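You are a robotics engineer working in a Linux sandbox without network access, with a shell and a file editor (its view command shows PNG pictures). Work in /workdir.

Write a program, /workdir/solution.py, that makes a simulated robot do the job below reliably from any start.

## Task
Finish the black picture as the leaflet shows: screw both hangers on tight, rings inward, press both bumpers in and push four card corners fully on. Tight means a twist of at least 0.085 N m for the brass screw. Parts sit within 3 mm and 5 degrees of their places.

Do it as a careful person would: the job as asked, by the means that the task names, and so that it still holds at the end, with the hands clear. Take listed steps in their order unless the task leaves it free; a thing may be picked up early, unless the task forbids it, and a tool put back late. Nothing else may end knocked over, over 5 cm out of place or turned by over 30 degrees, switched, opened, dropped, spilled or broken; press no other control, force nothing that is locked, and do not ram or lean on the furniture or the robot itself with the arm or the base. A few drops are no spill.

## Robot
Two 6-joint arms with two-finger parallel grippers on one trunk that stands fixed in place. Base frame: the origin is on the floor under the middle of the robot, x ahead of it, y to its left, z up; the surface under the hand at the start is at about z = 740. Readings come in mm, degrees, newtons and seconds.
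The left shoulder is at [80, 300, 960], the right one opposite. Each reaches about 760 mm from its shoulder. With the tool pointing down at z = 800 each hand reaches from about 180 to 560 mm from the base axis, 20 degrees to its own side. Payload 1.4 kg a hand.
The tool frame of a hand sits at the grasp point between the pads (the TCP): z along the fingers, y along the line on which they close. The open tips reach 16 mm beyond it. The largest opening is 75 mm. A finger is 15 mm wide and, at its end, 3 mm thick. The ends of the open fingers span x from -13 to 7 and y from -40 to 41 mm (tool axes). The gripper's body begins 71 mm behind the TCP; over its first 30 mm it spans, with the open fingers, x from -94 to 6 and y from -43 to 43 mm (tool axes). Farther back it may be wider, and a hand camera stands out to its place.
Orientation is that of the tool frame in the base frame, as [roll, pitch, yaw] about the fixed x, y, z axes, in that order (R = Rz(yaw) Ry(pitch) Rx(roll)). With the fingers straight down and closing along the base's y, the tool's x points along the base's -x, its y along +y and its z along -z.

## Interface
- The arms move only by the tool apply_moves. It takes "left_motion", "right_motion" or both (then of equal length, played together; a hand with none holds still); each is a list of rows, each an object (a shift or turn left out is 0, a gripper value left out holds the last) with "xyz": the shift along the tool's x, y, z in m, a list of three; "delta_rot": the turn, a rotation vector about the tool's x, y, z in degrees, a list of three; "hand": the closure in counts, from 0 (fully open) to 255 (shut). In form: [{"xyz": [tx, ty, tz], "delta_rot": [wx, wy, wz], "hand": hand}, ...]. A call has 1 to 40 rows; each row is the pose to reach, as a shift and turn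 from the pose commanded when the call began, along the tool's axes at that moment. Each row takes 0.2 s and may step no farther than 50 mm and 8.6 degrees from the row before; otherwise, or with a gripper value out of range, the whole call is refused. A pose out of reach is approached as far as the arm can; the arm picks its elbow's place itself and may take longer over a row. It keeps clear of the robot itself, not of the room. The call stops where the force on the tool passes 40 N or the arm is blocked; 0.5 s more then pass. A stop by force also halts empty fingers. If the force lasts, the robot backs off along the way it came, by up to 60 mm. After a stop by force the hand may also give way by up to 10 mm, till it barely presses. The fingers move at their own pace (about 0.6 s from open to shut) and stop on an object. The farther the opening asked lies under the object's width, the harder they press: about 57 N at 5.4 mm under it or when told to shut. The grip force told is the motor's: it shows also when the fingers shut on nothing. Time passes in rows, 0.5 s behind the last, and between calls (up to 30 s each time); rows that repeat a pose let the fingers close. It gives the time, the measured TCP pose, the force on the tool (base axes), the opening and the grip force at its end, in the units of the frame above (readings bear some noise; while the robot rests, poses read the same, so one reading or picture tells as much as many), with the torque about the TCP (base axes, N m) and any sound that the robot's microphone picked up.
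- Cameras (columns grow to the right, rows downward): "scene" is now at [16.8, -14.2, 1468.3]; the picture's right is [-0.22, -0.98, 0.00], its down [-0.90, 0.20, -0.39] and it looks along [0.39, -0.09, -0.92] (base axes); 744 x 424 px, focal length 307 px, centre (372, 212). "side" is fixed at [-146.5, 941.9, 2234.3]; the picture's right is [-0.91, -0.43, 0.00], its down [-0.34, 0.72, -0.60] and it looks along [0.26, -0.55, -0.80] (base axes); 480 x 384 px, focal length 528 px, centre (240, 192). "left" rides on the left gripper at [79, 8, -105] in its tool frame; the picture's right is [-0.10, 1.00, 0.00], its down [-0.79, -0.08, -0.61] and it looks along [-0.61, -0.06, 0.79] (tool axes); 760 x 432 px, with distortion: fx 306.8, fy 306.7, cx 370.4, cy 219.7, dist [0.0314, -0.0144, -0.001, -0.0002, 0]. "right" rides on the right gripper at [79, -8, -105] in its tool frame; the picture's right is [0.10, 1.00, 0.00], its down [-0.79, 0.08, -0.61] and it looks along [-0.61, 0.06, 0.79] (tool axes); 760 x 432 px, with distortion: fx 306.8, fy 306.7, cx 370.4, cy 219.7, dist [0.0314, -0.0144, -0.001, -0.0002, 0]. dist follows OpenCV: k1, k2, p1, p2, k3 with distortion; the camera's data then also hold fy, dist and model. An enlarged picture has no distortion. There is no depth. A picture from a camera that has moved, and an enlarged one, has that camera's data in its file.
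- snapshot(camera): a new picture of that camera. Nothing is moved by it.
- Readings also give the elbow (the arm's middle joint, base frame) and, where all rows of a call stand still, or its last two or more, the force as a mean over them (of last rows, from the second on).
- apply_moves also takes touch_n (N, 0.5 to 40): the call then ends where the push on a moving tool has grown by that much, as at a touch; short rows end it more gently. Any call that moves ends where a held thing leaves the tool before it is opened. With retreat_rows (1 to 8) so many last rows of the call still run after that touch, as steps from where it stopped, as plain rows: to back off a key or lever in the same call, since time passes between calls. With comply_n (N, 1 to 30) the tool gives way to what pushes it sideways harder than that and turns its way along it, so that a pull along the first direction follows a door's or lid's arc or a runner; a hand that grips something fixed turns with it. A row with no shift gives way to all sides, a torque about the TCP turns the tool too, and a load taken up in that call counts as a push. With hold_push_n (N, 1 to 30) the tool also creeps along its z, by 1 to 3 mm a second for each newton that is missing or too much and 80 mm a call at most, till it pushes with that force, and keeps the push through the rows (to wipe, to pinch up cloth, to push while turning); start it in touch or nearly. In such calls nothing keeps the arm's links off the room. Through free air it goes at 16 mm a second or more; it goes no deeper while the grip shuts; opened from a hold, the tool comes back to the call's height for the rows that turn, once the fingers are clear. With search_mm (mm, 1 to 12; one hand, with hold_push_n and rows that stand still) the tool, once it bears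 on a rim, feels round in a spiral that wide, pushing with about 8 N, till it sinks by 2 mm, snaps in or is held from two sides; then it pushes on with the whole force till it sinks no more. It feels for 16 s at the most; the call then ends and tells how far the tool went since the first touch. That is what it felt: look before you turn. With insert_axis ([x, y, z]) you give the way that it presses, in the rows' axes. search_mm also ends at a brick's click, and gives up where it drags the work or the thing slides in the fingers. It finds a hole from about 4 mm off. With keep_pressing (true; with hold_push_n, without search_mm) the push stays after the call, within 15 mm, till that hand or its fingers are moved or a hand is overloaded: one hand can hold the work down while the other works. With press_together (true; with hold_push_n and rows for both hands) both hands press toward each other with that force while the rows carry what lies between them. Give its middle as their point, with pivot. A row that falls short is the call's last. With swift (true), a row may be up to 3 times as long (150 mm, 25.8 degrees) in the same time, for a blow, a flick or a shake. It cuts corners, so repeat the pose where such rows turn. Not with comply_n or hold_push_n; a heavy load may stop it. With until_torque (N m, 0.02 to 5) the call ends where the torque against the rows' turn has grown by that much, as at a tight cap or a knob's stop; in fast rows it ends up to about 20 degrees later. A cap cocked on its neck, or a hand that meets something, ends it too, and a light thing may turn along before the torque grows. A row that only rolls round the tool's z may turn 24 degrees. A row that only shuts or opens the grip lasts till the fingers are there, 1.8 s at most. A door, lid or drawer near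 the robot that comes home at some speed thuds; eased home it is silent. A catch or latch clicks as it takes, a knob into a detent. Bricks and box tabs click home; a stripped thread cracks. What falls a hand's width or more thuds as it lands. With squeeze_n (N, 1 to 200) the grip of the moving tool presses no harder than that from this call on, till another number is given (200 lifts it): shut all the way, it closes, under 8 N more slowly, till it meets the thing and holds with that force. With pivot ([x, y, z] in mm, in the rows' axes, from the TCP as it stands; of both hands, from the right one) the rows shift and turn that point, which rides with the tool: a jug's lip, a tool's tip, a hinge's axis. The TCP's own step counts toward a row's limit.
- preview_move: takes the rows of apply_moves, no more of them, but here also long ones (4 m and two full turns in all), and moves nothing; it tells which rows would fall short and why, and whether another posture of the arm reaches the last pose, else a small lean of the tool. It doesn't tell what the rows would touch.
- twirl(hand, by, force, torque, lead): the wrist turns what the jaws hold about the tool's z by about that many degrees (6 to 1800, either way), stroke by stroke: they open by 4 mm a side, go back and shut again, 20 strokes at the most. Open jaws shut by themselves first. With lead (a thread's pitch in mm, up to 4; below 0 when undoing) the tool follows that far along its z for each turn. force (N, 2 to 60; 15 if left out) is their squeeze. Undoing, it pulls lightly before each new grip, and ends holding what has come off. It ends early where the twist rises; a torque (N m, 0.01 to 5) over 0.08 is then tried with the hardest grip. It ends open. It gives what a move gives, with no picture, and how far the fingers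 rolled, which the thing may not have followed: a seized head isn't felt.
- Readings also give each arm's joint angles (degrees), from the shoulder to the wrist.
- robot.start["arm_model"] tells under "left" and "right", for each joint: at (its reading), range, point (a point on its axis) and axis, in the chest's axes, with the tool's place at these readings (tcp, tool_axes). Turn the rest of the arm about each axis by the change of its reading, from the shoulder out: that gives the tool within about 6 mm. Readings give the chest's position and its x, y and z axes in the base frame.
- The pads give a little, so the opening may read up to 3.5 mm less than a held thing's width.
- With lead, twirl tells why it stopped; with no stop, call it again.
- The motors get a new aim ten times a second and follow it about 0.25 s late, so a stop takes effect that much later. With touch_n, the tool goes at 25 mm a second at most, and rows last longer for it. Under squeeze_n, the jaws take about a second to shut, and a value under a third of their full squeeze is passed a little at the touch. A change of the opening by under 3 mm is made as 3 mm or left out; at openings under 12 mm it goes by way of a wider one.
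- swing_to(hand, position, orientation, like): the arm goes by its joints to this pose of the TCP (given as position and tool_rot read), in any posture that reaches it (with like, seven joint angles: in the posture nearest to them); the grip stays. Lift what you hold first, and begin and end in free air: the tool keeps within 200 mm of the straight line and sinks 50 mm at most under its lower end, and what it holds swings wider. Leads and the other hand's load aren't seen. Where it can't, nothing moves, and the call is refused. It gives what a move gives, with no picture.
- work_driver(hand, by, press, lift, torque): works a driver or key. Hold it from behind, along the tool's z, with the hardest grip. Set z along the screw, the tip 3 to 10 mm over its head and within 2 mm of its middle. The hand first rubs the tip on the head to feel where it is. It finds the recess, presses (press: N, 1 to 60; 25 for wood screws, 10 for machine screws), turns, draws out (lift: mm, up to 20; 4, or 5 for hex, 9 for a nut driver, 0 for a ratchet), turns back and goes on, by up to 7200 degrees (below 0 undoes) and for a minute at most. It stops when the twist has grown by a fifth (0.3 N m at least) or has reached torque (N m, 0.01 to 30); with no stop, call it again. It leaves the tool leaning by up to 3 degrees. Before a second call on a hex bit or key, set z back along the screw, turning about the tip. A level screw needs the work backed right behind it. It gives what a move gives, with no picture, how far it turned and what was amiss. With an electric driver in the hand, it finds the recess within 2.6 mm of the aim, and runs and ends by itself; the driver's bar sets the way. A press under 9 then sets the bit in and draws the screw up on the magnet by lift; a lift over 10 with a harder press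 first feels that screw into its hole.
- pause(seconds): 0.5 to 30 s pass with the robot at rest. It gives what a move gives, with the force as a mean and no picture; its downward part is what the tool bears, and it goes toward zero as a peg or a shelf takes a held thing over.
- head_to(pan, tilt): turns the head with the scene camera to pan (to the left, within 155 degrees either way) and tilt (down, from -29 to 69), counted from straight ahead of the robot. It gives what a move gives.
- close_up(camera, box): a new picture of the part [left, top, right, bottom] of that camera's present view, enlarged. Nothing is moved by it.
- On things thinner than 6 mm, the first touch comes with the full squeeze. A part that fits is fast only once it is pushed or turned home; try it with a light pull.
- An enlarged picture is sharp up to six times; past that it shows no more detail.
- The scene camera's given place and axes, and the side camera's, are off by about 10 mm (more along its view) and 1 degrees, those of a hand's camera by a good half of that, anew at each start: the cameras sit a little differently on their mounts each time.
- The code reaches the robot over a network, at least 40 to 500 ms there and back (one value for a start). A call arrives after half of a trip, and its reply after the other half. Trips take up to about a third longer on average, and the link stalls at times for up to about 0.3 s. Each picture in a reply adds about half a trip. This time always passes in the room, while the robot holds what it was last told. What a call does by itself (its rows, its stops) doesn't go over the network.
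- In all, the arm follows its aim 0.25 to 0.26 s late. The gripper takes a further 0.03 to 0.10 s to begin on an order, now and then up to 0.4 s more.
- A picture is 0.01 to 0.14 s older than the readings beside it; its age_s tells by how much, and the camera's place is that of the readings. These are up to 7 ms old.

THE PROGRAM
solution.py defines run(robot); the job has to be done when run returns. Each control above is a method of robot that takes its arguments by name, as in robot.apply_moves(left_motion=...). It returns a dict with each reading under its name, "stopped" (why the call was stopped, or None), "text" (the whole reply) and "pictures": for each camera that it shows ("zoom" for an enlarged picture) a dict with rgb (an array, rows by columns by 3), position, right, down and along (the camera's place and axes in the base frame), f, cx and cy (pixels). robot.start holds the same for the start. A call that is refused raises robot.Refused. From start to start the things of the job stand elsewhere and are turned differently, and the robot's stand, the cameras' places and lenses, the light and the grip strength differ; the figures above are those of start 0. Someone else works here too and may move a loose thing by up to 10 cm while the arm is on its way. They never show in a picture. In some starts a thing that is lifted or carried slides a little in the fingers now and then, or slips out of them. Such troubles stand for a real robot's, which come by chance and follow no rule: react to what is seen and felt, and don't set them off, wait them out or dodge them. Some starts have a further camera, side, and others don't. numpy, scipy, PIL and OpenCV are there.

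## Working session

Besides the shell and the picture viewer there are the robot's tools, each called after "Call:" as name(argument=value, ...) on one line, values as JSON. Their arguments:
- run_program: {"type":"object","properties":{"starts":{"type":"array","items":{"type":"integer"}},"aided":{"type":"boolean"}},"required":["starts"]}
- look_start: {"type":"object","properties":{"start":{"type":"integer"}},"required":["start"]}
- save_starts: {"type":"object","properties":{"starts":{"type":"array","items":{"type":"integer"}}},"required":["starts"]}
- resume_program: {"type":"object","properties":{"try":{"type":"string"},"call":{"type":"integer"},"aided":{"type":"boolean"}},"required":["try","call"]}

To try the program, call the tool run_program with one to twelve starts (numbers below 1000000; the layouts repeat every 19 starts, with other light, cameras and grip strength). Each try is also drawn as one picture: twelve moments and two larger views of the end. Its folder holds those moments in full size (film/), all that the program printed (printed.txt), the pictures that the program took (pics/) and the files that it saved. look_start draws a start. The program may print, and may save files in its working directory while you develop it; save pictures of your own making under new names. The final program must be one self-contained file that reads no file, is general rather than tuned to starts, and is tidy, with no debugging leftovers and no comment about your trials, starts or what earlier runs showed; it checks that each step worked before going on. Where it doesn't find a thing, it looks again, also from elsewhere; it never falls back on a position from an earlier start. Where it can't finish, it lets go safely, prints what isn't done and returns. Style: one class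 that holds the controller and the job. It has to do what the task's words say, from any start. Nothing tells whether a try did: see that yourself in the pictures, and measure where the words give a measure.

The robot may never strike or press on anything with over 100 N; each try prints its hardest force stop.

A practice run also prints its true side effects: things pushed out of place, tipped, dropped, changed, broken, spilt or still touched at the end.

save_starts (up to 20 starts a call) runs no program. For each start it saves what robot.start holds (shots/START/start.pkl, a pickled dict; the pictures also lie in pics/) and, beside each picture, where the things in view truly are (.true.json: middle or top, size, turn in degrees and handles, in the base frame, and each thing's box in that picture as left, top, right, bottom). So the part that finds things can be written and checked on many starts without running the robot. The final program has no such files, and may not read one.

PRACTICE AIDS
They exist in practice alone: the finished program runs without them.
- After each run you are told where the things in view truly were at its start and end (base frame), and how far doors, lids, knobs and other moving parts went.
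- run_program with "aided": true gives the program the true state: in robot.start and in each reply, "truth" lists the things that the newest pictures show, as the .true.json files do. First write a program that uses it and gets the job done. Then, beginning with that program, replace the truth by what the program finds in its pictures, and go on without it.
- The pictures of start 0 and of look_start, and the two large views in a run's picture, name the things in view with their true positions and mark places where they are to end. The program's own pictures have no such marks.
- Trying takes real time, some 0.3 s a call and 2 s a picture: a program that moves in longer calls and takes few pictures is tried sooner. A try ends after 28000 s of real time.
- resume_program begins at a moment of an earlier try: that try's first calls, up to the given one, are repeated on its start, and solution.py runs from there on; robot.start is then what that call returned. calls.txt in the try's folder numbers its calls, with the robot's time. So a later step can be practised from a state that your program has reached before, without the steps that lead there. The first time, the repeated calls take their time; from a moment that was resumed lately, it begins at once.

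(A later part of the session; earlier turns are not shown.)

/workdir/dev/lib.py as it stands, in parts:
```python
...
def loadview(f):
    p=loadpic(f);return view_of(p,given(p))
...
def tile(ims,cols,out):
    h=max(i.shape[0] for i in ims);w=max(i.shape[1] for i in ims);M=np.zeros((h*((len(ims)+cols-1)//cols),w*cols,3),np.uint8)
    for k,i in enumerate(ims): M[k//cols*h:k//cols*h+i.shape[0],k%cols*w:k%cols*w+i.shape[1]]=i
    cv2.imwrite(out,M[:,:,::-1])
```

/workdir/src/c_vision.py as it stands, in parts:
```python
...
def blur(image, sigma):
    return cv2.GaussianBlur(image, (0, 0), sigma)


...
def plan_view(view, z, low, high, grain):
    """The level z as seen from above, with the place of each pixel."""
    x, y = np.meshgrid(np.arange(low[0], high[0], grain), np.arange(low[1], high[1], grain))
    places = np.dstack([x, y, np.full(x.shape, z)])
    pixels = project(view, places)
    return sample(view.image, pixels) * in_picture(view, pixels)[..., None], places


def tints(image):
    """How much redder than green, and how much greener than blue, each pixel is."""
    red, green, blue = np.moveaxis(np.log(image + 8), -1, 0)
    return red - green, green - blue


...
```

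```bash
cd /workdir && cat src/d_motion.py src/e_look.py dev/hook.py dev/lib.py lst.py mont.py
```

```text
class PictureFitter:
    """The robot's controller and the job."""

    def __init__(self, robot):
        self.robot = robot
        self.reply = robot.start
        self.arms = [self.new_arm('right', -1), self.new_arm('left', 1)]
        self.lenses = dict(robot.start['pictures'])
        self.boxes = {}
        self.parts = []
        self.picture = None
        self.scene_pose = None
        self.take_in(robot.start)

    # ------------------------------------------------------------ readings

    def new_arm(self, name, side):
        picture = self.robot.start['pictures'].get(name) or self.robot.snapshot(camera=name)['pictures'][name]
        read = self.read_pose(name)
        return Record(name=name, side=side, mount=inverse(read) @ self.given_pose(picture),
                      faults=FAULT_MEAN.copy(), sightings=[], finger_sighting=None, calibrated=False,
                      aim=arm_joints(side, read), slack=np.zeros(6), stiction=STICTION.copy(), held=None, grip=None)

    @staticmethod
    def given_pose(picture):
        return pose_of(picture['position'], np.c_[picture['right'], picture['down'], picture['along']])

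    def read_pose(self, name):
        axes = Rotation.from_euler('xyz', self.reply[name + '_tool_rot'], degrees=True).as_matrix()
        return pose_of(self.reply[name + '_position'], axes)

    def take_in(self, reply):
        self.reply = reply
        for arm in self.arms:
            arm.joints = arm_joints(arm.side, self.read_pose(arm.name))
            arm.opening = reply[arm.name + '_grip_width']
            arm.force = np.array(reply[arm.name + '_contact_force'])

    def other(self, arm):
        return self.arms[arm is self.arms[0]]

    def tool(self, arm, joints=None, faults=None, slack=0.0):
        """Where the tool truly is at these joint readings, by default the present ones."""
        faults = arm.faults if faults is None else faults
        if joints is None:
            joints, slack = arm.joints, arm.slack[0]
        true = joints + joint_errors(arm.side, faults, joints, slack)
        return foot_pose(arm.side, faults) @ arm_frames(arm.side, true)[0]

    def camera(self, arm):
        """The true pose of the hand's camera in tool axes."""
        return arm.mount @ twist(arm.faults[MOUNT])

    def joints_for(self, arm, tool):
        """The joint readings at which the tool truly has this pose."""
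        true = arm_joints(arm.side, inverse(foot_pose(arm.side, arm.faults)) @ tool)
        return true - joint_errors(arm.side, arm.faults, true - joint_errors(arm.side, arm.faults, true))

    # ------------------------------------------------------------ free space

    def set_box(self, name, pose, low, high):
        low, high = np.array(low, float), np.array(high, float)
        self.boxes[name] = (inverse(pose @ shift(*(low + high) / 2)), (high - low) / 2)

    @staticmethod
    def box_distance(box, points):
        beyond = np.abs(points @ box[0][:3, :3].T + box[0][:3, 3]) - box[1]
        outside = np.maximum(beyond, 0)
        deepest = np.maximum(np.maximum(beyond[..., 0], beyond[..., 1]), beyond[..., 2])
        return np.sqrt(np.einsum('...i,...i', outside, outside)) + np.minimum(deepest, 0)

    @staticmethod
    def limit_margin(joints):
        return np.minimum(joints - JOINT_LOW, JOINT_HIGH - joints).min(-1)

    def spheres(self, arm, joints, opening=None):
        """Centres and radii of spheres over the hand, the wrist and, as the last seven, the forearm."""
        tool, _, elbow, wrist = arm_frames(arm.side, joints + joint_errors(arm.side, arm.faults, joints))
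        hand = hand_spheres(arm.side, arm.opening if opening is None else opening)
        motors = np.array([(0, 0, 0, 48), (45, 0, -35, 38), (55, 0, -WRIST, 42)])
        forearm = np.linspace(elbow, wrist[..., :3, 3], 7, endpoint=False, axis=-2)
        centres = np.concatenate([carry(tool, hand[:, :3]), carry(wrist, motors[:, :3]), forearm], -2)
        return centres, np.r_[hand[:, 3], motors[:, 3], 55, 50, np.full(5, 42)]

    def clearance(self, arm, joints, opening=None, ignore=(), loaded=False):
        """For each row of joints, how far the arm keeps from everything known; below 0 it doesn't fit."""
        joints = np.atleast_2d(joints)
        result = np.full(len(joints), -99.0)
        valid = np.flatnonzero(self.limit_margin(joints) > 0)
        if len(valid) == 0:
            return result
        joints = joints[valid]
        centres, radii = self.spheres(arm, joints, opening)
        room = (self.box_distance(SHELF, centres) - radii).min(1)
        _, shoulder, elbow, _ = arm_frames(arm.side, joints)
        bulk = np.flatnonzero(radii[:-7] > 9)
        for point in [shoulder - (0, 0, 55), *np.linspace(shoulder, elbow, 5)]:
            room = np.minimum(room, (norm(centres[:, bulk] - point[:, None]) - radii[bulk] - 48).min(1))
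        bulk = np.flatnonzero(radii > 9)
        for point, radius in zip(*self.spheres(self.other(arm), self.other(arm).joints)):
            if radius > 25:
                room = np.minimum(room, (norm(centres[:, bulk] - point) - radii[bulk] - radius - 45).min(1))
        centres = carry(foot_pose(arm.side, arm.faults), centres)
        if loaded and arm.held:
            load = arm.held.model.spheres
            centres = np.concatenate([centres, carry(self.tool(arm, joints) @ arm.grip, load[:, :3])], 1)
            radii = np.r_[radii, load[:, 3]]
        for name, box in self.boxes.items():
            near = np.flatnonzero(self.box_distance(box, centres[:, [0, 46, -10, -4]]).min(1) < 170)
            if name not in ignore and len(near):
                room[near] = np.minimum(room[near], (self.box_distance(box, centres[near]) - radii).min(1))
        result[valid] = room
        return result

    def in_sight(self, eyes, point, ignore=()):
        """Which of the eyes see the point past everything known."""
        line = np.linspace(point + 12 * unit(eyes - point), eyes, 40, axis=-2)
        boxes = [SHELF] + [box for name, box in self.boxes.items() if name not in ignore]
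        return np.min([self.box_distance(box, line).min(-1) for box in boxes], 0) > 3

    def plan_path(self, arm, goal):
        """Joint waypoints from here to the goal that keep well clear of everything known."""
        ends = np.clip([arm.joints, goal], JOINT_LOW + 0.1, JOINT_HIGH - 0.1)
        end_tools = self.tool(arm, ends)
        end_room = self.clearance(arm, ends, loaded=True)
        random = np.random.default_rng(0)
        for margin, count in ((18, 60), (12, 200), (5, 400)):
            margin += 0 if arm.calibrated else 25
            lifted = self.joints_for(arm, shift(z=np.array([25.0, 60, 120]))[:, None] @ end_tools).reshape(-1, 6)
            drawn = self.joints_for(arm, end_tools @ shift(z=np.array([-40.0, -100]))[:, None]).reshape(-1, 6)
            between = ends[0] + (ends[1] - ends[0]) * random.random((count, 6))
            between += random.normal((0, -12, 0, 0, 0, 0), (15, 25, 30, 30, 20, 20), (count, 6)) * random.random((count, 1))
            nodes = np.vstack([lifted, drawn, between])
            free = (self.limit_margin(nodes) > 2) & (self.clearance(arm, nodes, loaded=True) > margin)
            nodes = np.vstack([ends, nodes[free]])
            cost = norm((nodes[:, None] - nodes) * (1.3, 1.2, 1, 1, 1, 1)) + 5
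            cost[np.diag_indices(len(nodes))] = 0
            passed = set()
            for _ in range(400):
                before = dijkstra(cost, indices=0, return_predecessors=True)[1]
                route = [1]
                while route[0] > 0:
                    route.insert(0, before[route[0]])
                if route[0] < 0:
                    break
                legs = [leg for leg in zip(route, route[1:]) if leg not in passed]
                if not legs:
                    return nodes[route]
                a, b = legs[-1]
                leg = np.linspace(nodes[a], nodes[b], int(cost[a, b] / 2.5) + 2)
                away = norm(self.tool(arm, leg)[:, None, :3, 3] - end_tools[:, :3, 3])
                wanted = np.minimum(margin, (end_room - 1.5 + 0.12 * away).min(1))
                if (self.clearance(arm, leg, loaded=True) >= wanted).all():
                    passed.add((a, b))
                else:
                    cost[a, b] = cost[b, a] = 0
        return None

    # ------------------------------------------------------------ moving

    def send(self, arm, aims, opening=None, **options):
        """Plays joint aims as rows. Tells whether they all ran."""
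        aims = np.clip(aims, JOINT_LOW + 0.3, JOINT_HIGH - 0.3)
        for first in range(0, len(aims), 40):
            batch = aims[first:first + 40]
            poses = inverse(arm_frames(arm.side, arm.aim)[0]) @ arm_frames(arm.side, batch)[0]
            rows = [{'xyz': (step[:3] / 1000).tolist(), 'delta_rot': step[3:].tolist()}
                    for step in gap(poses, np.eye(4)).round(4)]
            if opening is not None:
                rows[0]['hand'] = round(255 * (1 - opening / FULL_OPENING))
            self.take_in(self.robot.apply_moves(**{arm.name + '_motion': rows}, **options))
            if self.reply['stopped'] or 'out of reach' in self.reply['text']:
                arm.aim, arm.slack = arm.joints, np.zeros(6)
                return False
            arm.aim = batch[-1]
        return True

    def rows_along(self, arm, waypoints, stride):
        """Joint rows along the waypoints that start and end gently, stride mm apart at the most."""
        fine = np.vstack([np.linspace(a, b, 30) for a, b in zip(waypoints, waypoints[1:])])
        poses = arm_frames(arm.side, fine)[0]
        steps = gap(poses[1:], poses[:-1])
        spent = np.r_[0, np.cumsum(np.maximum(norm(steps[:, :3]) / stride, norm(steps[:, 3:]) / min(7, stride / 2)))]
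        ease = min(0.4, spent[-1] / 4)
        marks = np.linspace(ease, spent[-1] - ease, int(np.ceil(spent[-1] - 2 * ease)) + 1)
        marks = np.r_[marks, spent[-1]] if spent[-1] > 1 else spent[-1:]
        return np.array([np.interp(marks, spent, column) for column in fine.T]).T

    def follow(self, arm, rows, opening=None, touching=False):
        """Takes the joints through the rows, aiming ahead of each joint by its friction."""
        slacks, slack, before = [], arm.slack, arm.joints
        for row in rows:
            slack, before = np.where(np.abs(row - before) > 0.015, np.sign(row - before), slack), row
            slacks.append(slack)
        aims = rows + np.array(slacks) * arm.stiction
        lead_in = self.rows_along(arm, [arm.aim, aims[0]], 40)[:-1]
        reversed_by = slack - arm.slack
        if not self.send(arm, np.vstack([lead_in, aims]), opening):
            return False
        arm.slack = slack
        lag = rows[-1] - arm.joints
        if not touching and np.abs(lag).max() < 3:
            arm.stiction = np.clip(arm.stiction + 0.03 * np.clip(lag, -0.4, 0.4) * reversed_by, 0.08, 0.8)
            arm.aim = arm.joints + slack * arm.stiction
        return True

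    def travel(self, arm, goal, opening=None):
        """Goes to the joint goal by a free way."""
        path = self.plan_path(arm, goal)
        return path is not None and self.follow(arm, self.rows_along(arm, path, 36 if arm.held else 42), opening)

    def glide(self, arm, *tools, stride=12.0, opening=None, touching=False):
        """Goes in straight lines through the tool poses."""
        tools = [self.tool(arm), *tools]
        poses = [stepped(a, gap(b, a) * share) for a, b in zip(tools, tools[1:]) for share in (0.25, 0.5, 0.75, 1)]
        path = np.vstack([arm.joints, self.joints_for(arm, np.array(poses))])
        return self.follow(arm, self.rows_along(arm, path, stride), opening, touching)

    def settle(self, arm, tool, point, tolerance=0.3, weights=(1, 1, 0.6), tries=6):
        """Nudges the tool until its point (tool axes) is where it would be at the given pose.

        Each nudge uses few joints, and by choice those that need not reverse against their friction.
        """
        goal, weights = tool @ shift(*point), np.r_[weights, 0.25, 0.25, 0.25]
        for attempt in range(tries + 1):
            error = gap(goal, self.tool(arm) @ shift(*point)) * weights
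            if (norm(error[:3]) < tolerance and norm(error[3:]) < 0.4) or attempt == tries:
                break
            poses = self.tool(arm, arm.joints + np.vstack([np.zeros(6), 0.1 * np.eye(6)])) @ shift(*point)
            slopes = (gap(poses[1:], poses[0]) * weights * 10).T
            choices = []
            for used in itertools.product((0, 1), repeat=6):
                part = slopes * used
                nudge = np.linalg.solve(part.T @ part + 0.05 * np.eye(6), part.T @ error)
                risk = np.where(nudge * arm.slack < 0, 0.06, 0.015) * norm(part.T)
                choices.append((norm(part @ nudge - error)**2 + risk @ risk + 0.05 * nudge @ nudge, tuple(nudge)))
            nudge = np.array(min(choices[1:])[1])
            self.follow(arm, self.rows_along(arm, [arm.joints, arm.joints + nudge], 8))
        return norm(error[:3])

    def set_jaws(self, arm, opening, squeeze=200.0):
        self.send(arm, np.array([arm.aim] * 2), opening, squeeze_n=squeeze)

    def park(self, arm):
        """Folds the arm away, out of the scene camera's view and the other arm's way."""
        rest = np.array([52.0 * arm.side, -22, 112, 84, 0, -20 * arm.side])
        return np.abs(arm.joints - rest).max() < 4 or self.travel(arm, rest) or self.travel(arm, rest)

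    # ------------------------------------------------------------ cameras

    def look(self, arm=None, points=None):
        """A view from the hand's camera or, with no arm, the scene camera; enlarged round the points."""
        name = arm.name if arm else 'scene'
        pose = self.tool(arm) @ self.camera(arm) if arm else self.scene_pose
        if points is None:
            picture = self.lenses[name] = self.robot.snapshot(camera=name)['pictures'][name]
            return view_of(picture, self.given_pose(picture) if pose is None else pose)
        whole = view_of(self.lenses[name], pose)
        pixels, size = project(whole, points), np.array(whole.image.shape[1::-1])
        half = size / 2 * np.clip((np.ptp(pixels, axis=0) / size).max(), 1 / 6, 0.95)
        centre = np.clip((pixels.min(0) + pixels.max(0)) / 2, half, size - half)
        box = np.rint(np.r_[centre - half, centre + half]).astype(int).tolist()
        return view_of(self.robot.close_up(camera=name, box=box)['pictures']['zoom'], pose)

    def look_at(self, arm, point, reach):
        return self.look(arm, point + reach * np.vstack([np.eye(3), -np.eye(3), 0.58 * brick(*[(-1, 1)] * 3)]))

    def viewpoints(self, arm, point, distances, rise, ignore=()):
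        """Free joint postures at which the hand's camera sees the point, rise degrees above its axis."""
        bearing, slope, roll, distance = (grid.ravel() for grid in np.meshgrid(
            np.arange(-180.0, 180, 20), np.arange(0.0, 66, 13), (-25.0, 0, 25), distances))
        cameras = (shift(*point) @ turn('z', bearing) @ turn('x', 180 - slope) @ turn('z', roll)
                   @ shift(z=-distance) @ turn('x', -rise))
        joints = self.joints_for(arm, cameras @ inverse(self.camera(arm)))
        good = np.flatnonzero(self.limit_margin(joints) > 5)
        good = good[self.clearance(arm, joints[good]) > (12 if arm.calibrated else 45)]
        good = good[self.in_sight(cameras[good, :3, 3], point, ignore)]
        return joints[good], cameras[good]

    @staticmethod
    def effort(arm, joints):
        return norm(joints - arm.joints)

    # ------------------------------------------------------------ calibration

    def sight_picture(self, arm):
        """Measures where the hand's camera sees the picture, and corrects the arm's model by it."""
        view, pose = self.look(arm), self.picture
        doubt, reaches = spread(5, 5, 5, 1.5, 1.5, 1.5), (6, 3, 2)
        if len(arm.sightings) < 3:
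            guesses = [stepped(pose, (0, 0, z, 0, 0, yaw)) for z in range(-24, 25, 12) for yaw in range(-9, 10, 3)]
            starts = [match[1] for match in search(view, PICTURE, guesses, 60, 3.0, 5)]
            doubt, reaches = spread(20, 20, 20, 6, 6, 6), (12, 8, 5, 3, 2)
        else:
            starts = [pose]
        fit = max((align(view, PICTURE, start, doubt, reaches) for start in starts), key=lambda fit: fit.score)
        if fit.score < 0.5 or fit.seen < 0.3:
            return False
        arm.sightings.append(Record(joints=arm.joints, slack=arm.slack[0], seen=inverse(view.pose) @ fit.pose,
                                    place=self.picture, weight=whitener(fit.doubt + ARM_SCATTER)))
        self.fit_faults(arm)
        return True

    def sight_fingers(self, arm):
        """Measures where the hand's camera sees its own open fingertips."""
        view = self.look(arm, carry(self.tool(arm), brick((-5, 15), (-58, 58), (0, 20))))
        view.pose = arm.mount
        starts = search(view, FINGERS, [shift(z=z) for z in np.arange(-14.0, 15, 2)], 24, 0.5, 3)
        fit = max((align(view, FINGERS, start, spread(8, 8, 8, 1, 1, 1), (8, 5, 3, 2)) for _, start in starts),
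                  key=lambda fit: fit.score)
        if fit.score > 0.4:
            arm.finger_sighting = Record(seen=inverse(arm.mount) @ fit.pose,
                                         weight=whitener(fit.doubt + spread(0.05, 0.05, 0.05, 0.2, 0.2, 0.2)))
            self.fit_faults(arm)

    def fit_faults(self, arm):
        joints, slack, seen, place, weight = (np.array([getattr(sighting, key) for sighting in arm.sightings])
                                              for key in ('joints', 'slack', 'seen', 'place', 'weight'))

        def misfit(faults):
            mount = arm.mount @ twist(faults[MOUNT])
            errors = gap(self.tool(arm, joints, faults, slack) @ mount @ seen, place)
            parts = [np.einsum('nij,nj->ni', weight, errors).ravel(), (faults - FAULT_MEAN) / FAULT_SPREAD]
            if arm.finger_sighting:
                parts.append(arm.finger_sighting.weight @ gap(mount @ arm.finger_sighting.seen, np.eye(4)))
            return np.concatenate(parts)

        arm.faults = least_squares(misfit, arm.faults, x_scale=FAULT_SPREAD, loss='soft_l1', f_scale=2.5,
                                   ftol=1e-4, max_nfev=30).x

    def calibrate(self, arm):
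        """Learns the arm's faults from views of the picture in postures as unlike as may be."""
        self.park(self.other(arm))
        visited = []
        for _ in range(12):
            joints, cameras = self.viewpoints(arm, self.picture[:3, 3], (250.0, 310.0), 12)
            if visited:
                novelty = norm((joints[:, None] - visited) * (2, 1.5, 1, 1, 1.5, 0.7)).min(1)
                merit = np.minimum(novelty, 90) - 0.2 * self.effort(arm, joints)
            else:
                merit = -self.effort(arm, joints) - 200 * cameras[:, 2, 2]
            visited.append(joints[merit.argmax()])
            if self.travel(arm, visited[-1], FULL_OPENING) and self.sight_picture(arm) and not arm.finger_sighting:
                self.sight_fingers(arm)
            arm.calibrated = len(arm.sightings) >= 3 and bool(arm.finger_sighting)
            if len(arm.sightings) >= 6 and arm.calibrated:
                break
        return arm.calibrated



import sys, time, pickle, traceback
np.set_printoptions(precision=2, suppress=True, linewidth=220)
class Spy:
    def __init__(s, robot):
        s._r = robot; s.start = robot.start; s.Refused = robot.Refused; s.n = 0; s.truth = {}; s.clock = robot.start.get('clock', 0); s.things = robot.start.get('truth', [])
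    def __getattr__(s, name):
        f = getattr(s._r, name)
        def g(**k):
            r = f(**k); s.n += 1; s.clock = r.get('clock', s.clock)
            if r.get('truth'): s.things = r['truth']
            if name not in ('snapshot', 'close_up'):
                for l in r['text'].split('\n'):
                    if not l.startswith(('left_', 'right_', 'clock', 'chest', 'head', 'left joints', 'right joints')): print(f'   >> #{s.n}', l[:260])
            return r
        return g
VIEWS = []
_look = PictureFitter.look
def look(self, arm=None, points=None):
    v = _look(self, arm, points); v.index = len(VIEWS)
    VIEWS.append(dict(call=self.robot.n, arm=arm and arm.name, pose=v.pose.copy(), tool=self.tool(arm) if arm else None, opening=arm and arm.opening, by=sys._getframe(1).f_code.co_name, fits=[]))
    return v
PictureFitter.look = look
def state(job):
    return {k: v for k, v in job.__dict__.items() if k not in ('robot', 'reply')}
def checkpoint(job, tag=''):
    pickle.dump(state(job), open(f'state_{job.robot.n}.pkl', 'wb')); print(f'== checkpoint {tag} call {job.robot.n} t={job.robot.clock}')
def tell(job, *names):
    for t in job.robot.things:
        if any(n in t['name'] for n in names): print('   truth', t['name'], t['centre'], t.get('yaw'), t.get('tilt'), t.get('now', ''), t.get('axis', ''))
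def run(robot):
    out = sys.stdout; sys.stdout = open('out.txt', 'w', buffering=1); t0 = time.time()
    spy = Spy(robot)
    try: experiment(spy)
    except Exception: traceback.print_exc(file=sys.stdout); print('EXC', file=out)
    print('wall', time.time() - t0, 'cpu', time.process_time(), 'views', len(VIEWS))
    pickle.dump(VIEWS, open('views.pkl', 'wb'))
import glob,os,sys,json,pickle,time
for _f in ('a_geom','b_shapes','c_vision'): exec(open(f'/workdir/src/{_f}.py').read())
np.set_printoptions(precision=2,suppress=True,linewidth=200)
def loadpic(f):
    p=json.load(open(f[:-4]+'.json'));p['rgb']=cv2.imread(f)[:,:,::-1].copy();return p
def given(p): return pose_of(p['position'],np.array([p['right'],p['down'],p['along']]).T)
def loadview(f):
    p=loadpic(f);return view_of(p,given(p))
def draw(view,items,scale=1):
    im=cv2.resize(np.clip(view.image,0,255).astype(np.uint8),None,fx=scale,fy=scale,interpolation=cv2.INTER_CUBIC)
    for model,pose in items:
        pts,n=outline(view,model,pose)
        for u in (project(view,carry(pose,pts))+.5)*scale-.5:
            if abs(u).max()<1e4: cv2.circle(im,(int(u[0]*16),int(u[1]*16)),12,(255,0,255),-1,cv2.LINE_AA,4)
    return im
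def tile(ims,cols,out):
    h=max(i.shape[0] for i in ims);w=max(i.shape[1] for i in ims);M=np.zeros((h*((len(ims)+cols-1)//cols),w*cols,3),np.uint8)
    for k,i in enumerate(ims): M[k//cols*h:k//cols*h+i.shape[0],k%cols*w:k%cols*w+i.shape[1]]=i
    cv2.imwrite(out,M[:,:,::-1])
import json,glob,pickle,sys
for s in map(int,sys.argv[1:]):
    seen={}
    for f in sorted(glob.glob(f'shots/{s}/pics/*.true.json')):
        for t in json.load(open(f))['things']:
            seen[(t['name'],tuple(t['centre']))]=t
    st=pickle.load(open(f'shots/{s}/start.pkl','rb'))
    print('== start',s,list(st['pictures']),st['left_position'],st['right_position'],st['head pan, tilt'],st['chest position'])
    out=[]
    for k in sorted(seen):
        t=seen[k]
        nm=t['name'].replace('electric cross screwdriver','drv').replace('corner protector','cp').replace('black picture ','').replace('picture ','').replace('brass ','').replace('wall ','').replace('strap ','')[:10]
        out.append(f"{nm}{[int(v) for v in t['centre']]} y{t.get('yaw','')} t{t.get('tilt',t.get('now'))}".replace('.0','').replace(', ',','))
    print('; '.join(out))
import sys
from PIL import Image, ImageDraw
def mont(out, cols, files, scale=1.0):
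    ims=[Image.open(f).convert('RGB') for f in files]
    ims=[i.resize((int(i.width*scale),int(i.height*scale)),Image.LANCZOS) for i in ims]
    w=max(i.width for i in ims);h=max(i.height for i in ims)
    rows=(len(ims)+cols-1)//cols
    M=Image.new('RGB',(w*cols,h*rows))
    for k,i in enumerate(ims):
        ImageDraw.Draw(i).text((2,2),files[k][-28:],fill=(255,255,0))
        M.paste(i,((k%cols)*w,(k//cols)*h))
    M.save(out)
if __name__=='__main__':
    mont(sys.argv[1],int(sys.argv[2]),sys.argv[4:],float(sys.argv[3]))
```

View /workdir/start0/pics/000_scene.png

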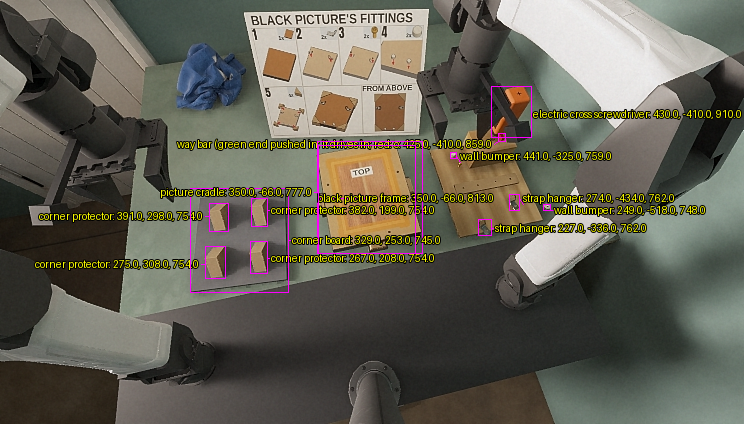

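```bash
cd /workdir && cat dev/e5.py && ls runs/007_start0/pics runs/002_start0/pics runs/005_start0/pics && python3 mont.py /tmp/m.png 2 1.0 runs/007_start{0,3,5,6}/pics/*scene.png && cat shots/0/pics/000_scene.true.json | head -c 5000
```

```text
def experiment(robot):
    job=PictureFitter(robot)
    job.take_in(robot.head_to(pan=-6,tilt=60))
    job.set_box('all',np.eye(4),(100,-1000,0),(1500,1000,985))
    for arm in job.arms: print(job.park(arm),arm.joints)
    v=job.look();job.scene_pose=v.pose
    r,g=tints(blur(v.image,1));P=on_level(v,patches((r>.12)&(g>.2),5)[0].mean(0),824)[0];print(P)
    job.look(None,P+brick((-150,150),(-130,130),(0,)))
    job.look(None,P+brick((-150,150),(160,460),(-70,)))
    job.look(None,P+brick((-190,0),(-500,-130),(-70,)))
    job.look(None,P+brick((-20,190),(-500,-130),(-70,)))
    job.look(None,P+brick((30,130),(-410,-280),(-70,160)))
runs/002_start0/pics:
000_left.json
000_left.png
000_right.json
000_right.png
000_scene.json
000_scene.png
000_side.json
000_side.png
001_zoom.json
001_zoom.png
002_zoom.json
002_zoom.png
003_zoom.json
003_zoom.png
004_zoom.json
004_zoom.png
005_zoom.json
005_zoom.png
006_zoom.json
006_zoom.png
007_zoom.json
007_zoom.png
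008_zoom.json
008_zoom.png
009_zoom.json
009_zoom.png

runs/005_start0/pics:
000_left.json
000_left.png
000_right.json
000_right.png
000_scene.json
000_scene.png
000_side.json
000_side.png
003_zoom.json
003_zoom.png
008_zoom.json
008_zoom.png
013_zoom.json
013_zoom.png
019_zoom.json
019_zoom.png
024_zoom.json
024_zoom.png
029_zoom.json
029_zoom.png
034_zoom.json
034_zoom.png
039_right.json
039_right.png
042_right.json
042_right.png
046_zoom.json
046_zoom.png
047_zoom.json
047_zoom.png
051_zoom.json
051_zoom.png

runs/007_start0/pics:
000_left.json
000_left.png
000_right.json
000_right.png
000_scene.json
000_scene.png
000_side.json
000_side.png
005_scene.json
005_scene.png
006_zoom.json
006_zoom.png
007_zoom.json
007_zoom.png
008_zoom.json
008_zoom.png
009_zoom.json
009_zoom.png
010_zoom.json
010_zoom.png
{"time_s": 0.0, "things": [{"name": "corner protector", "centre": [275.0, 308.0, 754.0], "size": [52.0, 52.0, 27.0], "yaw": 175.0, "tilt": 90, "foot_top_z": [717.0, 791.0], "box": [205, 246, 225, 278]}, {"name": "corner protector", "centre": [267.0, 208.0, 754.0], "size": [52.0, 52.0, 27.0], "yaw": 175.0, "tilt": 90, "foot_top_z": [717.0, 791.0], "box": [250, 241, 267, 273]}, {"name": "corner protector", "centre": [382.0, 199.0, 754.0], "size": [52.0, 52.0, 27.0], "yaw": 175.0, "tilt": 90, "foot_top_z": [717.0, 791.0], "box": [251, 198, 267, 226]}, {"name": "corner protector", "centre": [391.0, 298.0, 754.0], "size": [52.0, 52.0, 27.0], "yaw": 175.0, "tilt": 90, "foot_top_z": [717.0, 791.0], "box": [209, 203, 228, 231]}, {"name": "strap hanger", "centre": [227.0, -336.0, 762.0], "size": [37.0, 25.0, 23.0], "yaw": 23.0, "tilt": 0, "foot_top_z": [751.0, 774.0], "box": [478, 219, 491, 235]}, {"name": "strap hanger", "centre": [274.0, -434.0, 762.0], "size": [37.0, 25.0, 23.0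], "yaw": 14.0, "tilt": 0, "foot_top_z": [751.0, 774.0], "box": [509, 194, 519, 210]}, {"name": "brass screw", "centre": [311.0, -306.0, 759.0], "size": [9.0, 9.0, 16.0], "yaw": 37.0, "tilt": 0, "foot_top_z": [751.0, 767.0]}, {"name": "wall bumper", "centre": [441.0, -325.0, 759.0], "size": [15.0, 15.0, 16.0], "yaw": -62.0, "tilt": 0, "foot_top_z": [751.0, 767.0], "box": [450, 152, 456, 158]}, {"name": "brass screw", "centre": [408.0, -333.0, 759.0], "size": [9.0, 9.0, 16.0], "yaw": 83.0, "tilt": 0, "foot_top_z": [751.0, 767.0]}, {"name": "wall bumper", "centre": [249.0, -518.0, 748.0], "size": [15.0, 15.0, 16.0], "yaw": -101.0, "tilt": 180, "foot_top_z": [740.0, 755.0], "box": [543, 204, 550, 210]}, {"name": "electric cross screwdriver", "centre": [430.0, -410.0, 910.0], "size": [42.0, 42.0, 134.0], "yaw": -90.0, "tilt": 0, "foot_top_z": [843.0, 977.0], "box": [491, 86, 531, 137]}, {"name": "way bar (green end pushed in: it drives in; red: o", "centre": [425.0, -410.0, 859.0], "moves": "slides", "axis": [-1.0, 0.0, 0.0], "now": 5.0, "shut_open": [-5.0, 5.0], "box": [498, 133, 505, 141]}, {"name": "black picture frame", "centre": [350.0, -66.0, 813.0], "size": [200.0, 250.0, 22.0], "yaw": -90.0, "tilt": 0, "foot_top_z": [802.0, 824.0], "box": [317, 141, 422, 253]}, {"name": "corner board", "centre": [329.0, 253.0, 745.0], "size": [220.0, 240.0, 11.0], "yaw": -95.0, "tilt": 0, "foot_top_z": [740.0, 751.0], "box": [190, 188, 288, 292]}, {"name": "electric cross screwdriver shaft", "centre": [430.0, -411.0, 806.0], "moves": "turns", "axis": [0.0, 0.01, 1.0], "pivot": [430.0, -411.0, 757.0], "now": -0.0, "shut_open": [0.0, 360.0]}, {"name": "picture cradle", "centre": [350.0, -66.0, 777.0], "size": [226.0, 276.0, 74.0], "yaw": -90.0, "tilt": 0, "foot_top_z": [740.0, 814.0],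 "box": [318, 145, 415, 253]}]}
```

View /tmp/m.png

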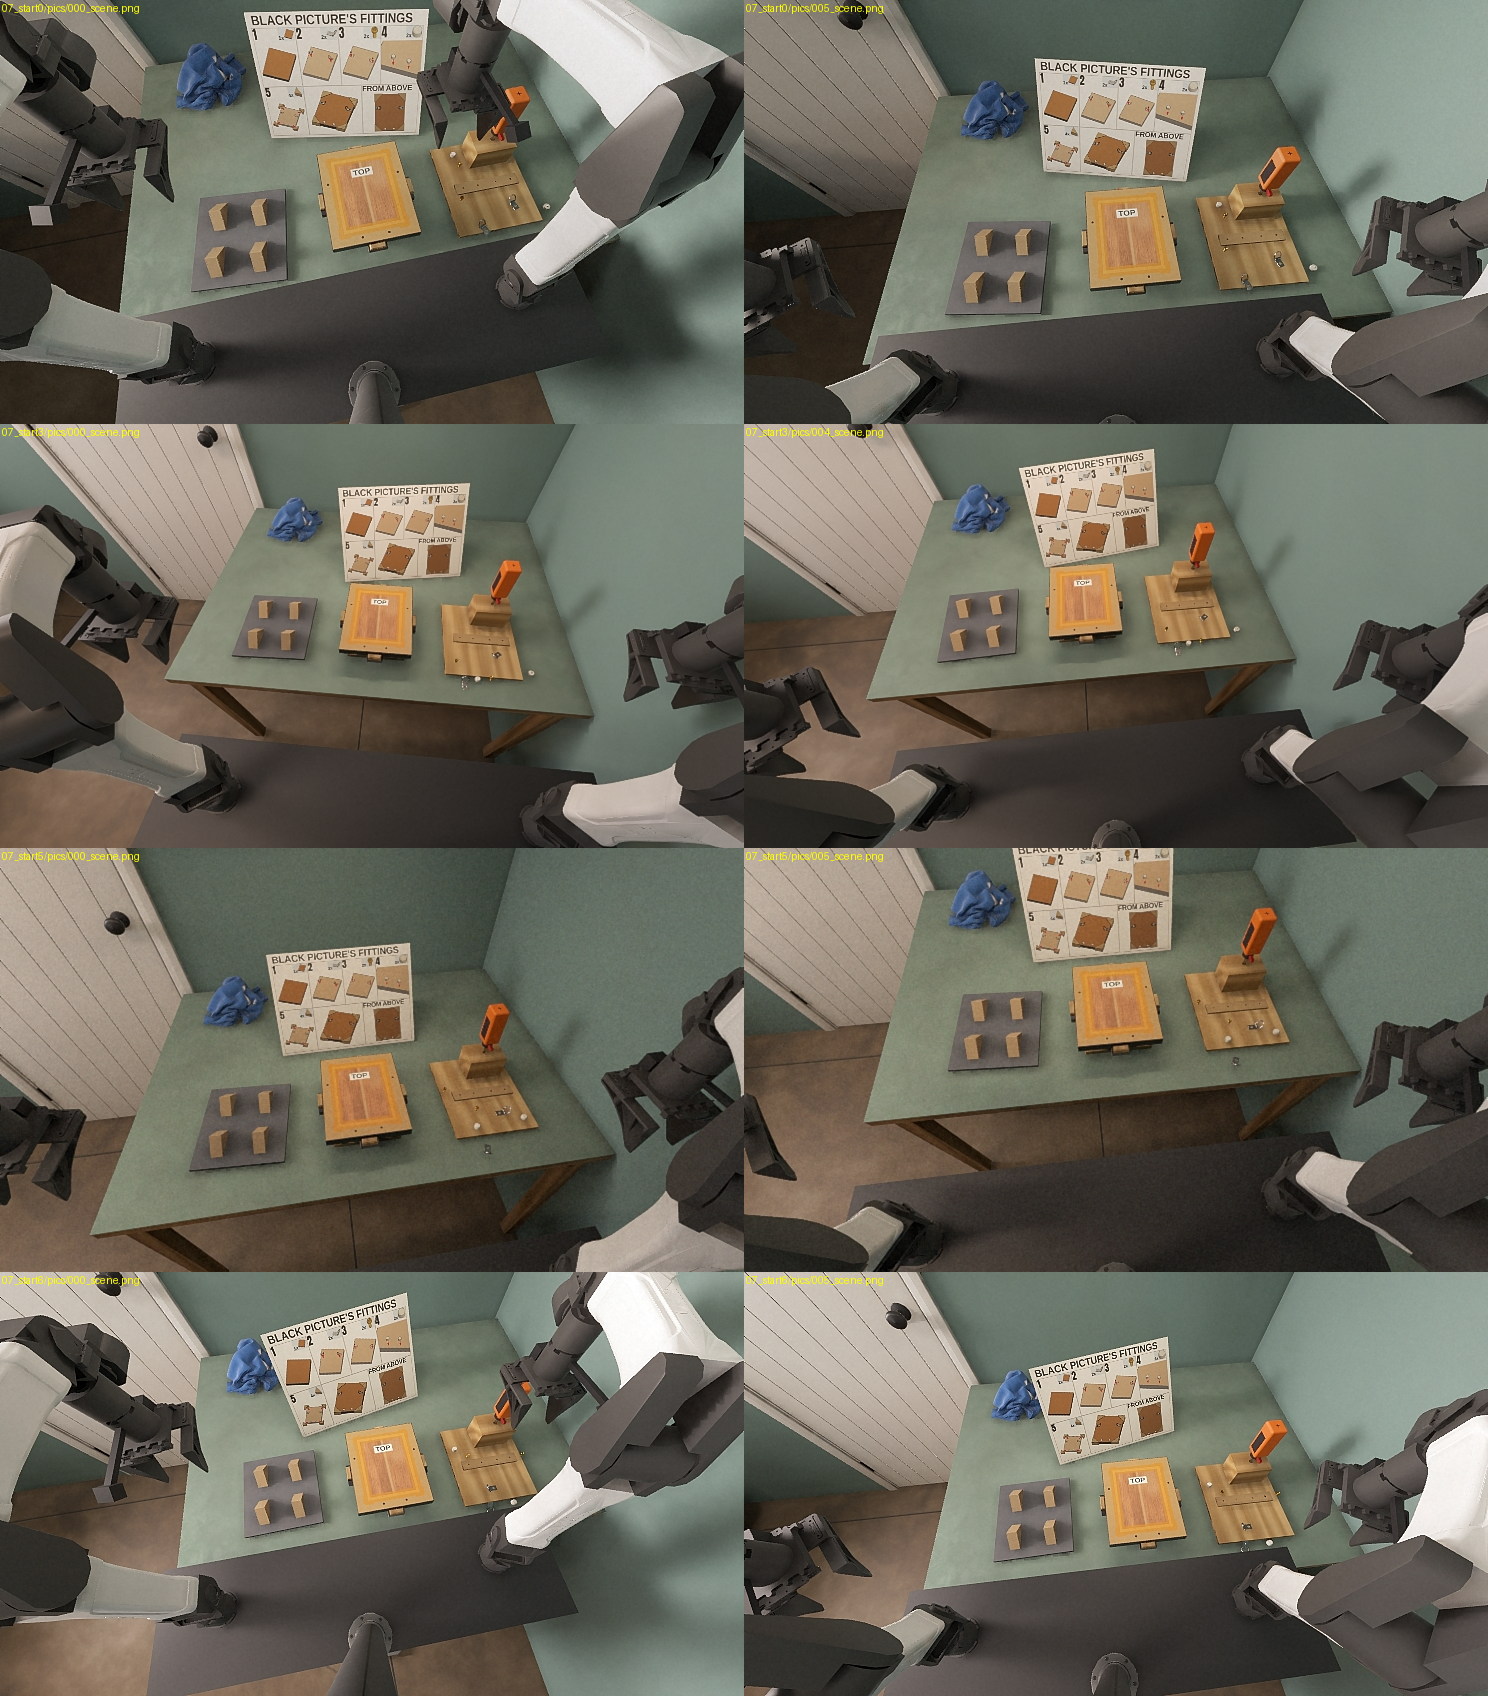

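```bash
cd /workdir && python3 mont.py /tmp/m.png 2 1.0 runs/002_start0/pics/00[1-6]_zoom.png && python3 mont.py /tmp/m2.png 3 0.65 runs/005_start0/pics/0[0-5][1-9]*.png; for s in $(seq 0 18); do python3 lst.py $s | tail -1 | grep -o 'frame\[[^]]*\]' | tr '\n' ' '; done
```

```text
frame[350,-66,813] frame[550,-66,813] frame[500,-116,813] frame[350,-116,813] frame[450,-166,813] frame[400,-16,813] frame[400,-66,813] frame[400,-66,813] frame[400,-166,813] frame[450,-16,813] frame[400,-16,813] frame[400,34,813] frame[350,-66,813] 
```

View /tmp/m.png

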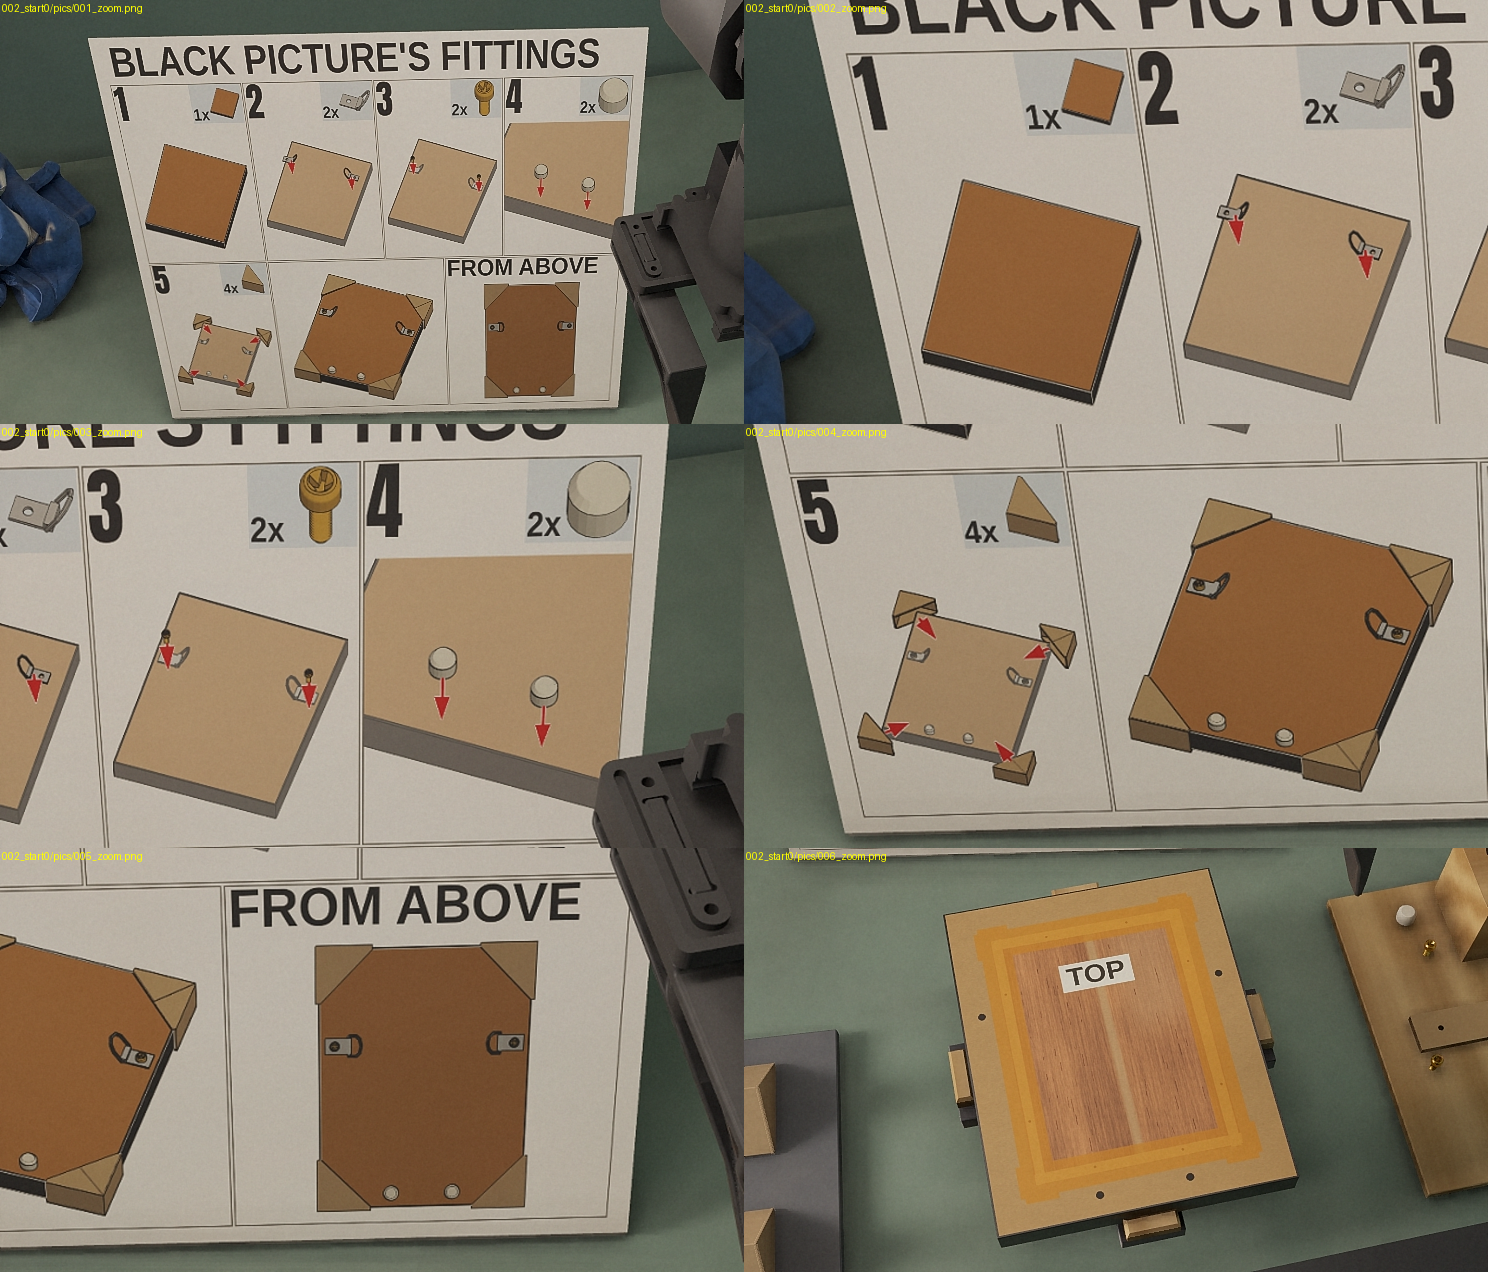

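View /tmp/m2.png

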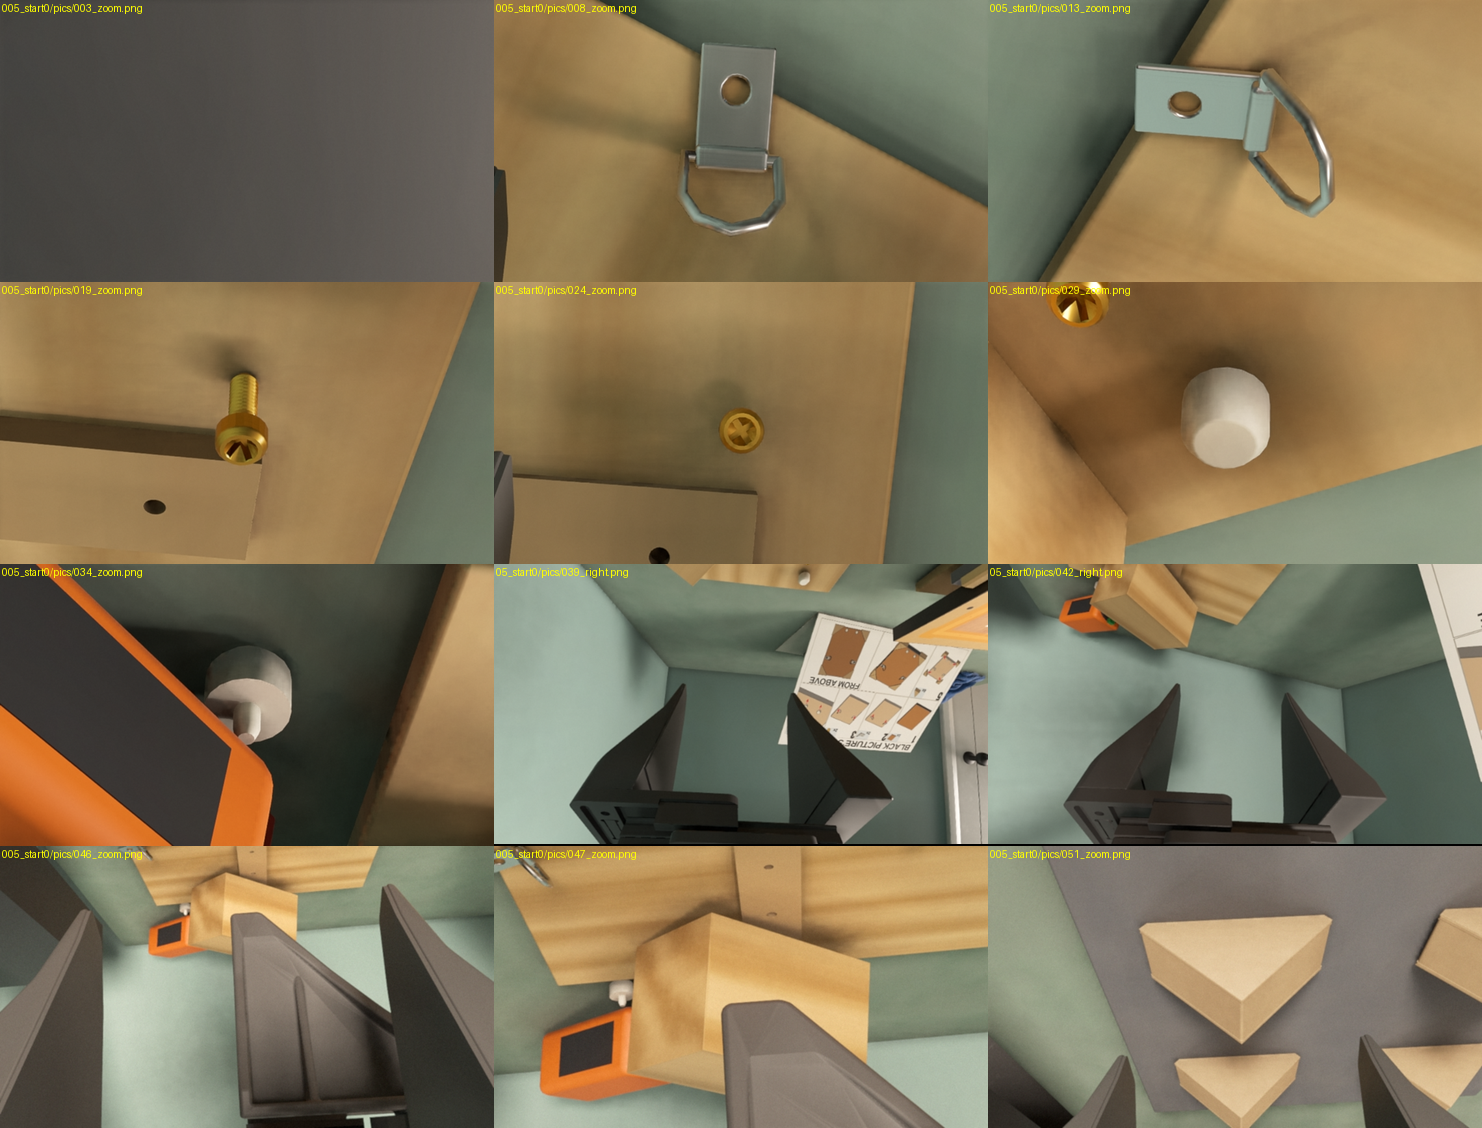

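```bash
cd /workdir && cat > dev/t8.py <<'EOF'
exec(open('/workdir/dev/lib.py').read())
ims=[]
for f in sorted(glob.glob('runs/007_start*/pics/00[45]_scene.png')):
    v=loadview(f)
    plan,places=plan_view(v,824,(150,-700),(850,600),4)
    r,g=tints(blur(plan,.8))
    ims+= [plan.astype(np.uint8), np.clip(np.dstack([r*300+60]*3),0,255).astype(np.uint8), np.clip(np.dstack([g*200+60]*3),0,255).astype(np.uint8),np.dstack([((r>.09)&(g>.25))*255]*3).astype(np.uint8)]
tile(ims,8,'/tmp/m.png')
EOF
python3 dev/t8.py
```

```text
(no output)
```

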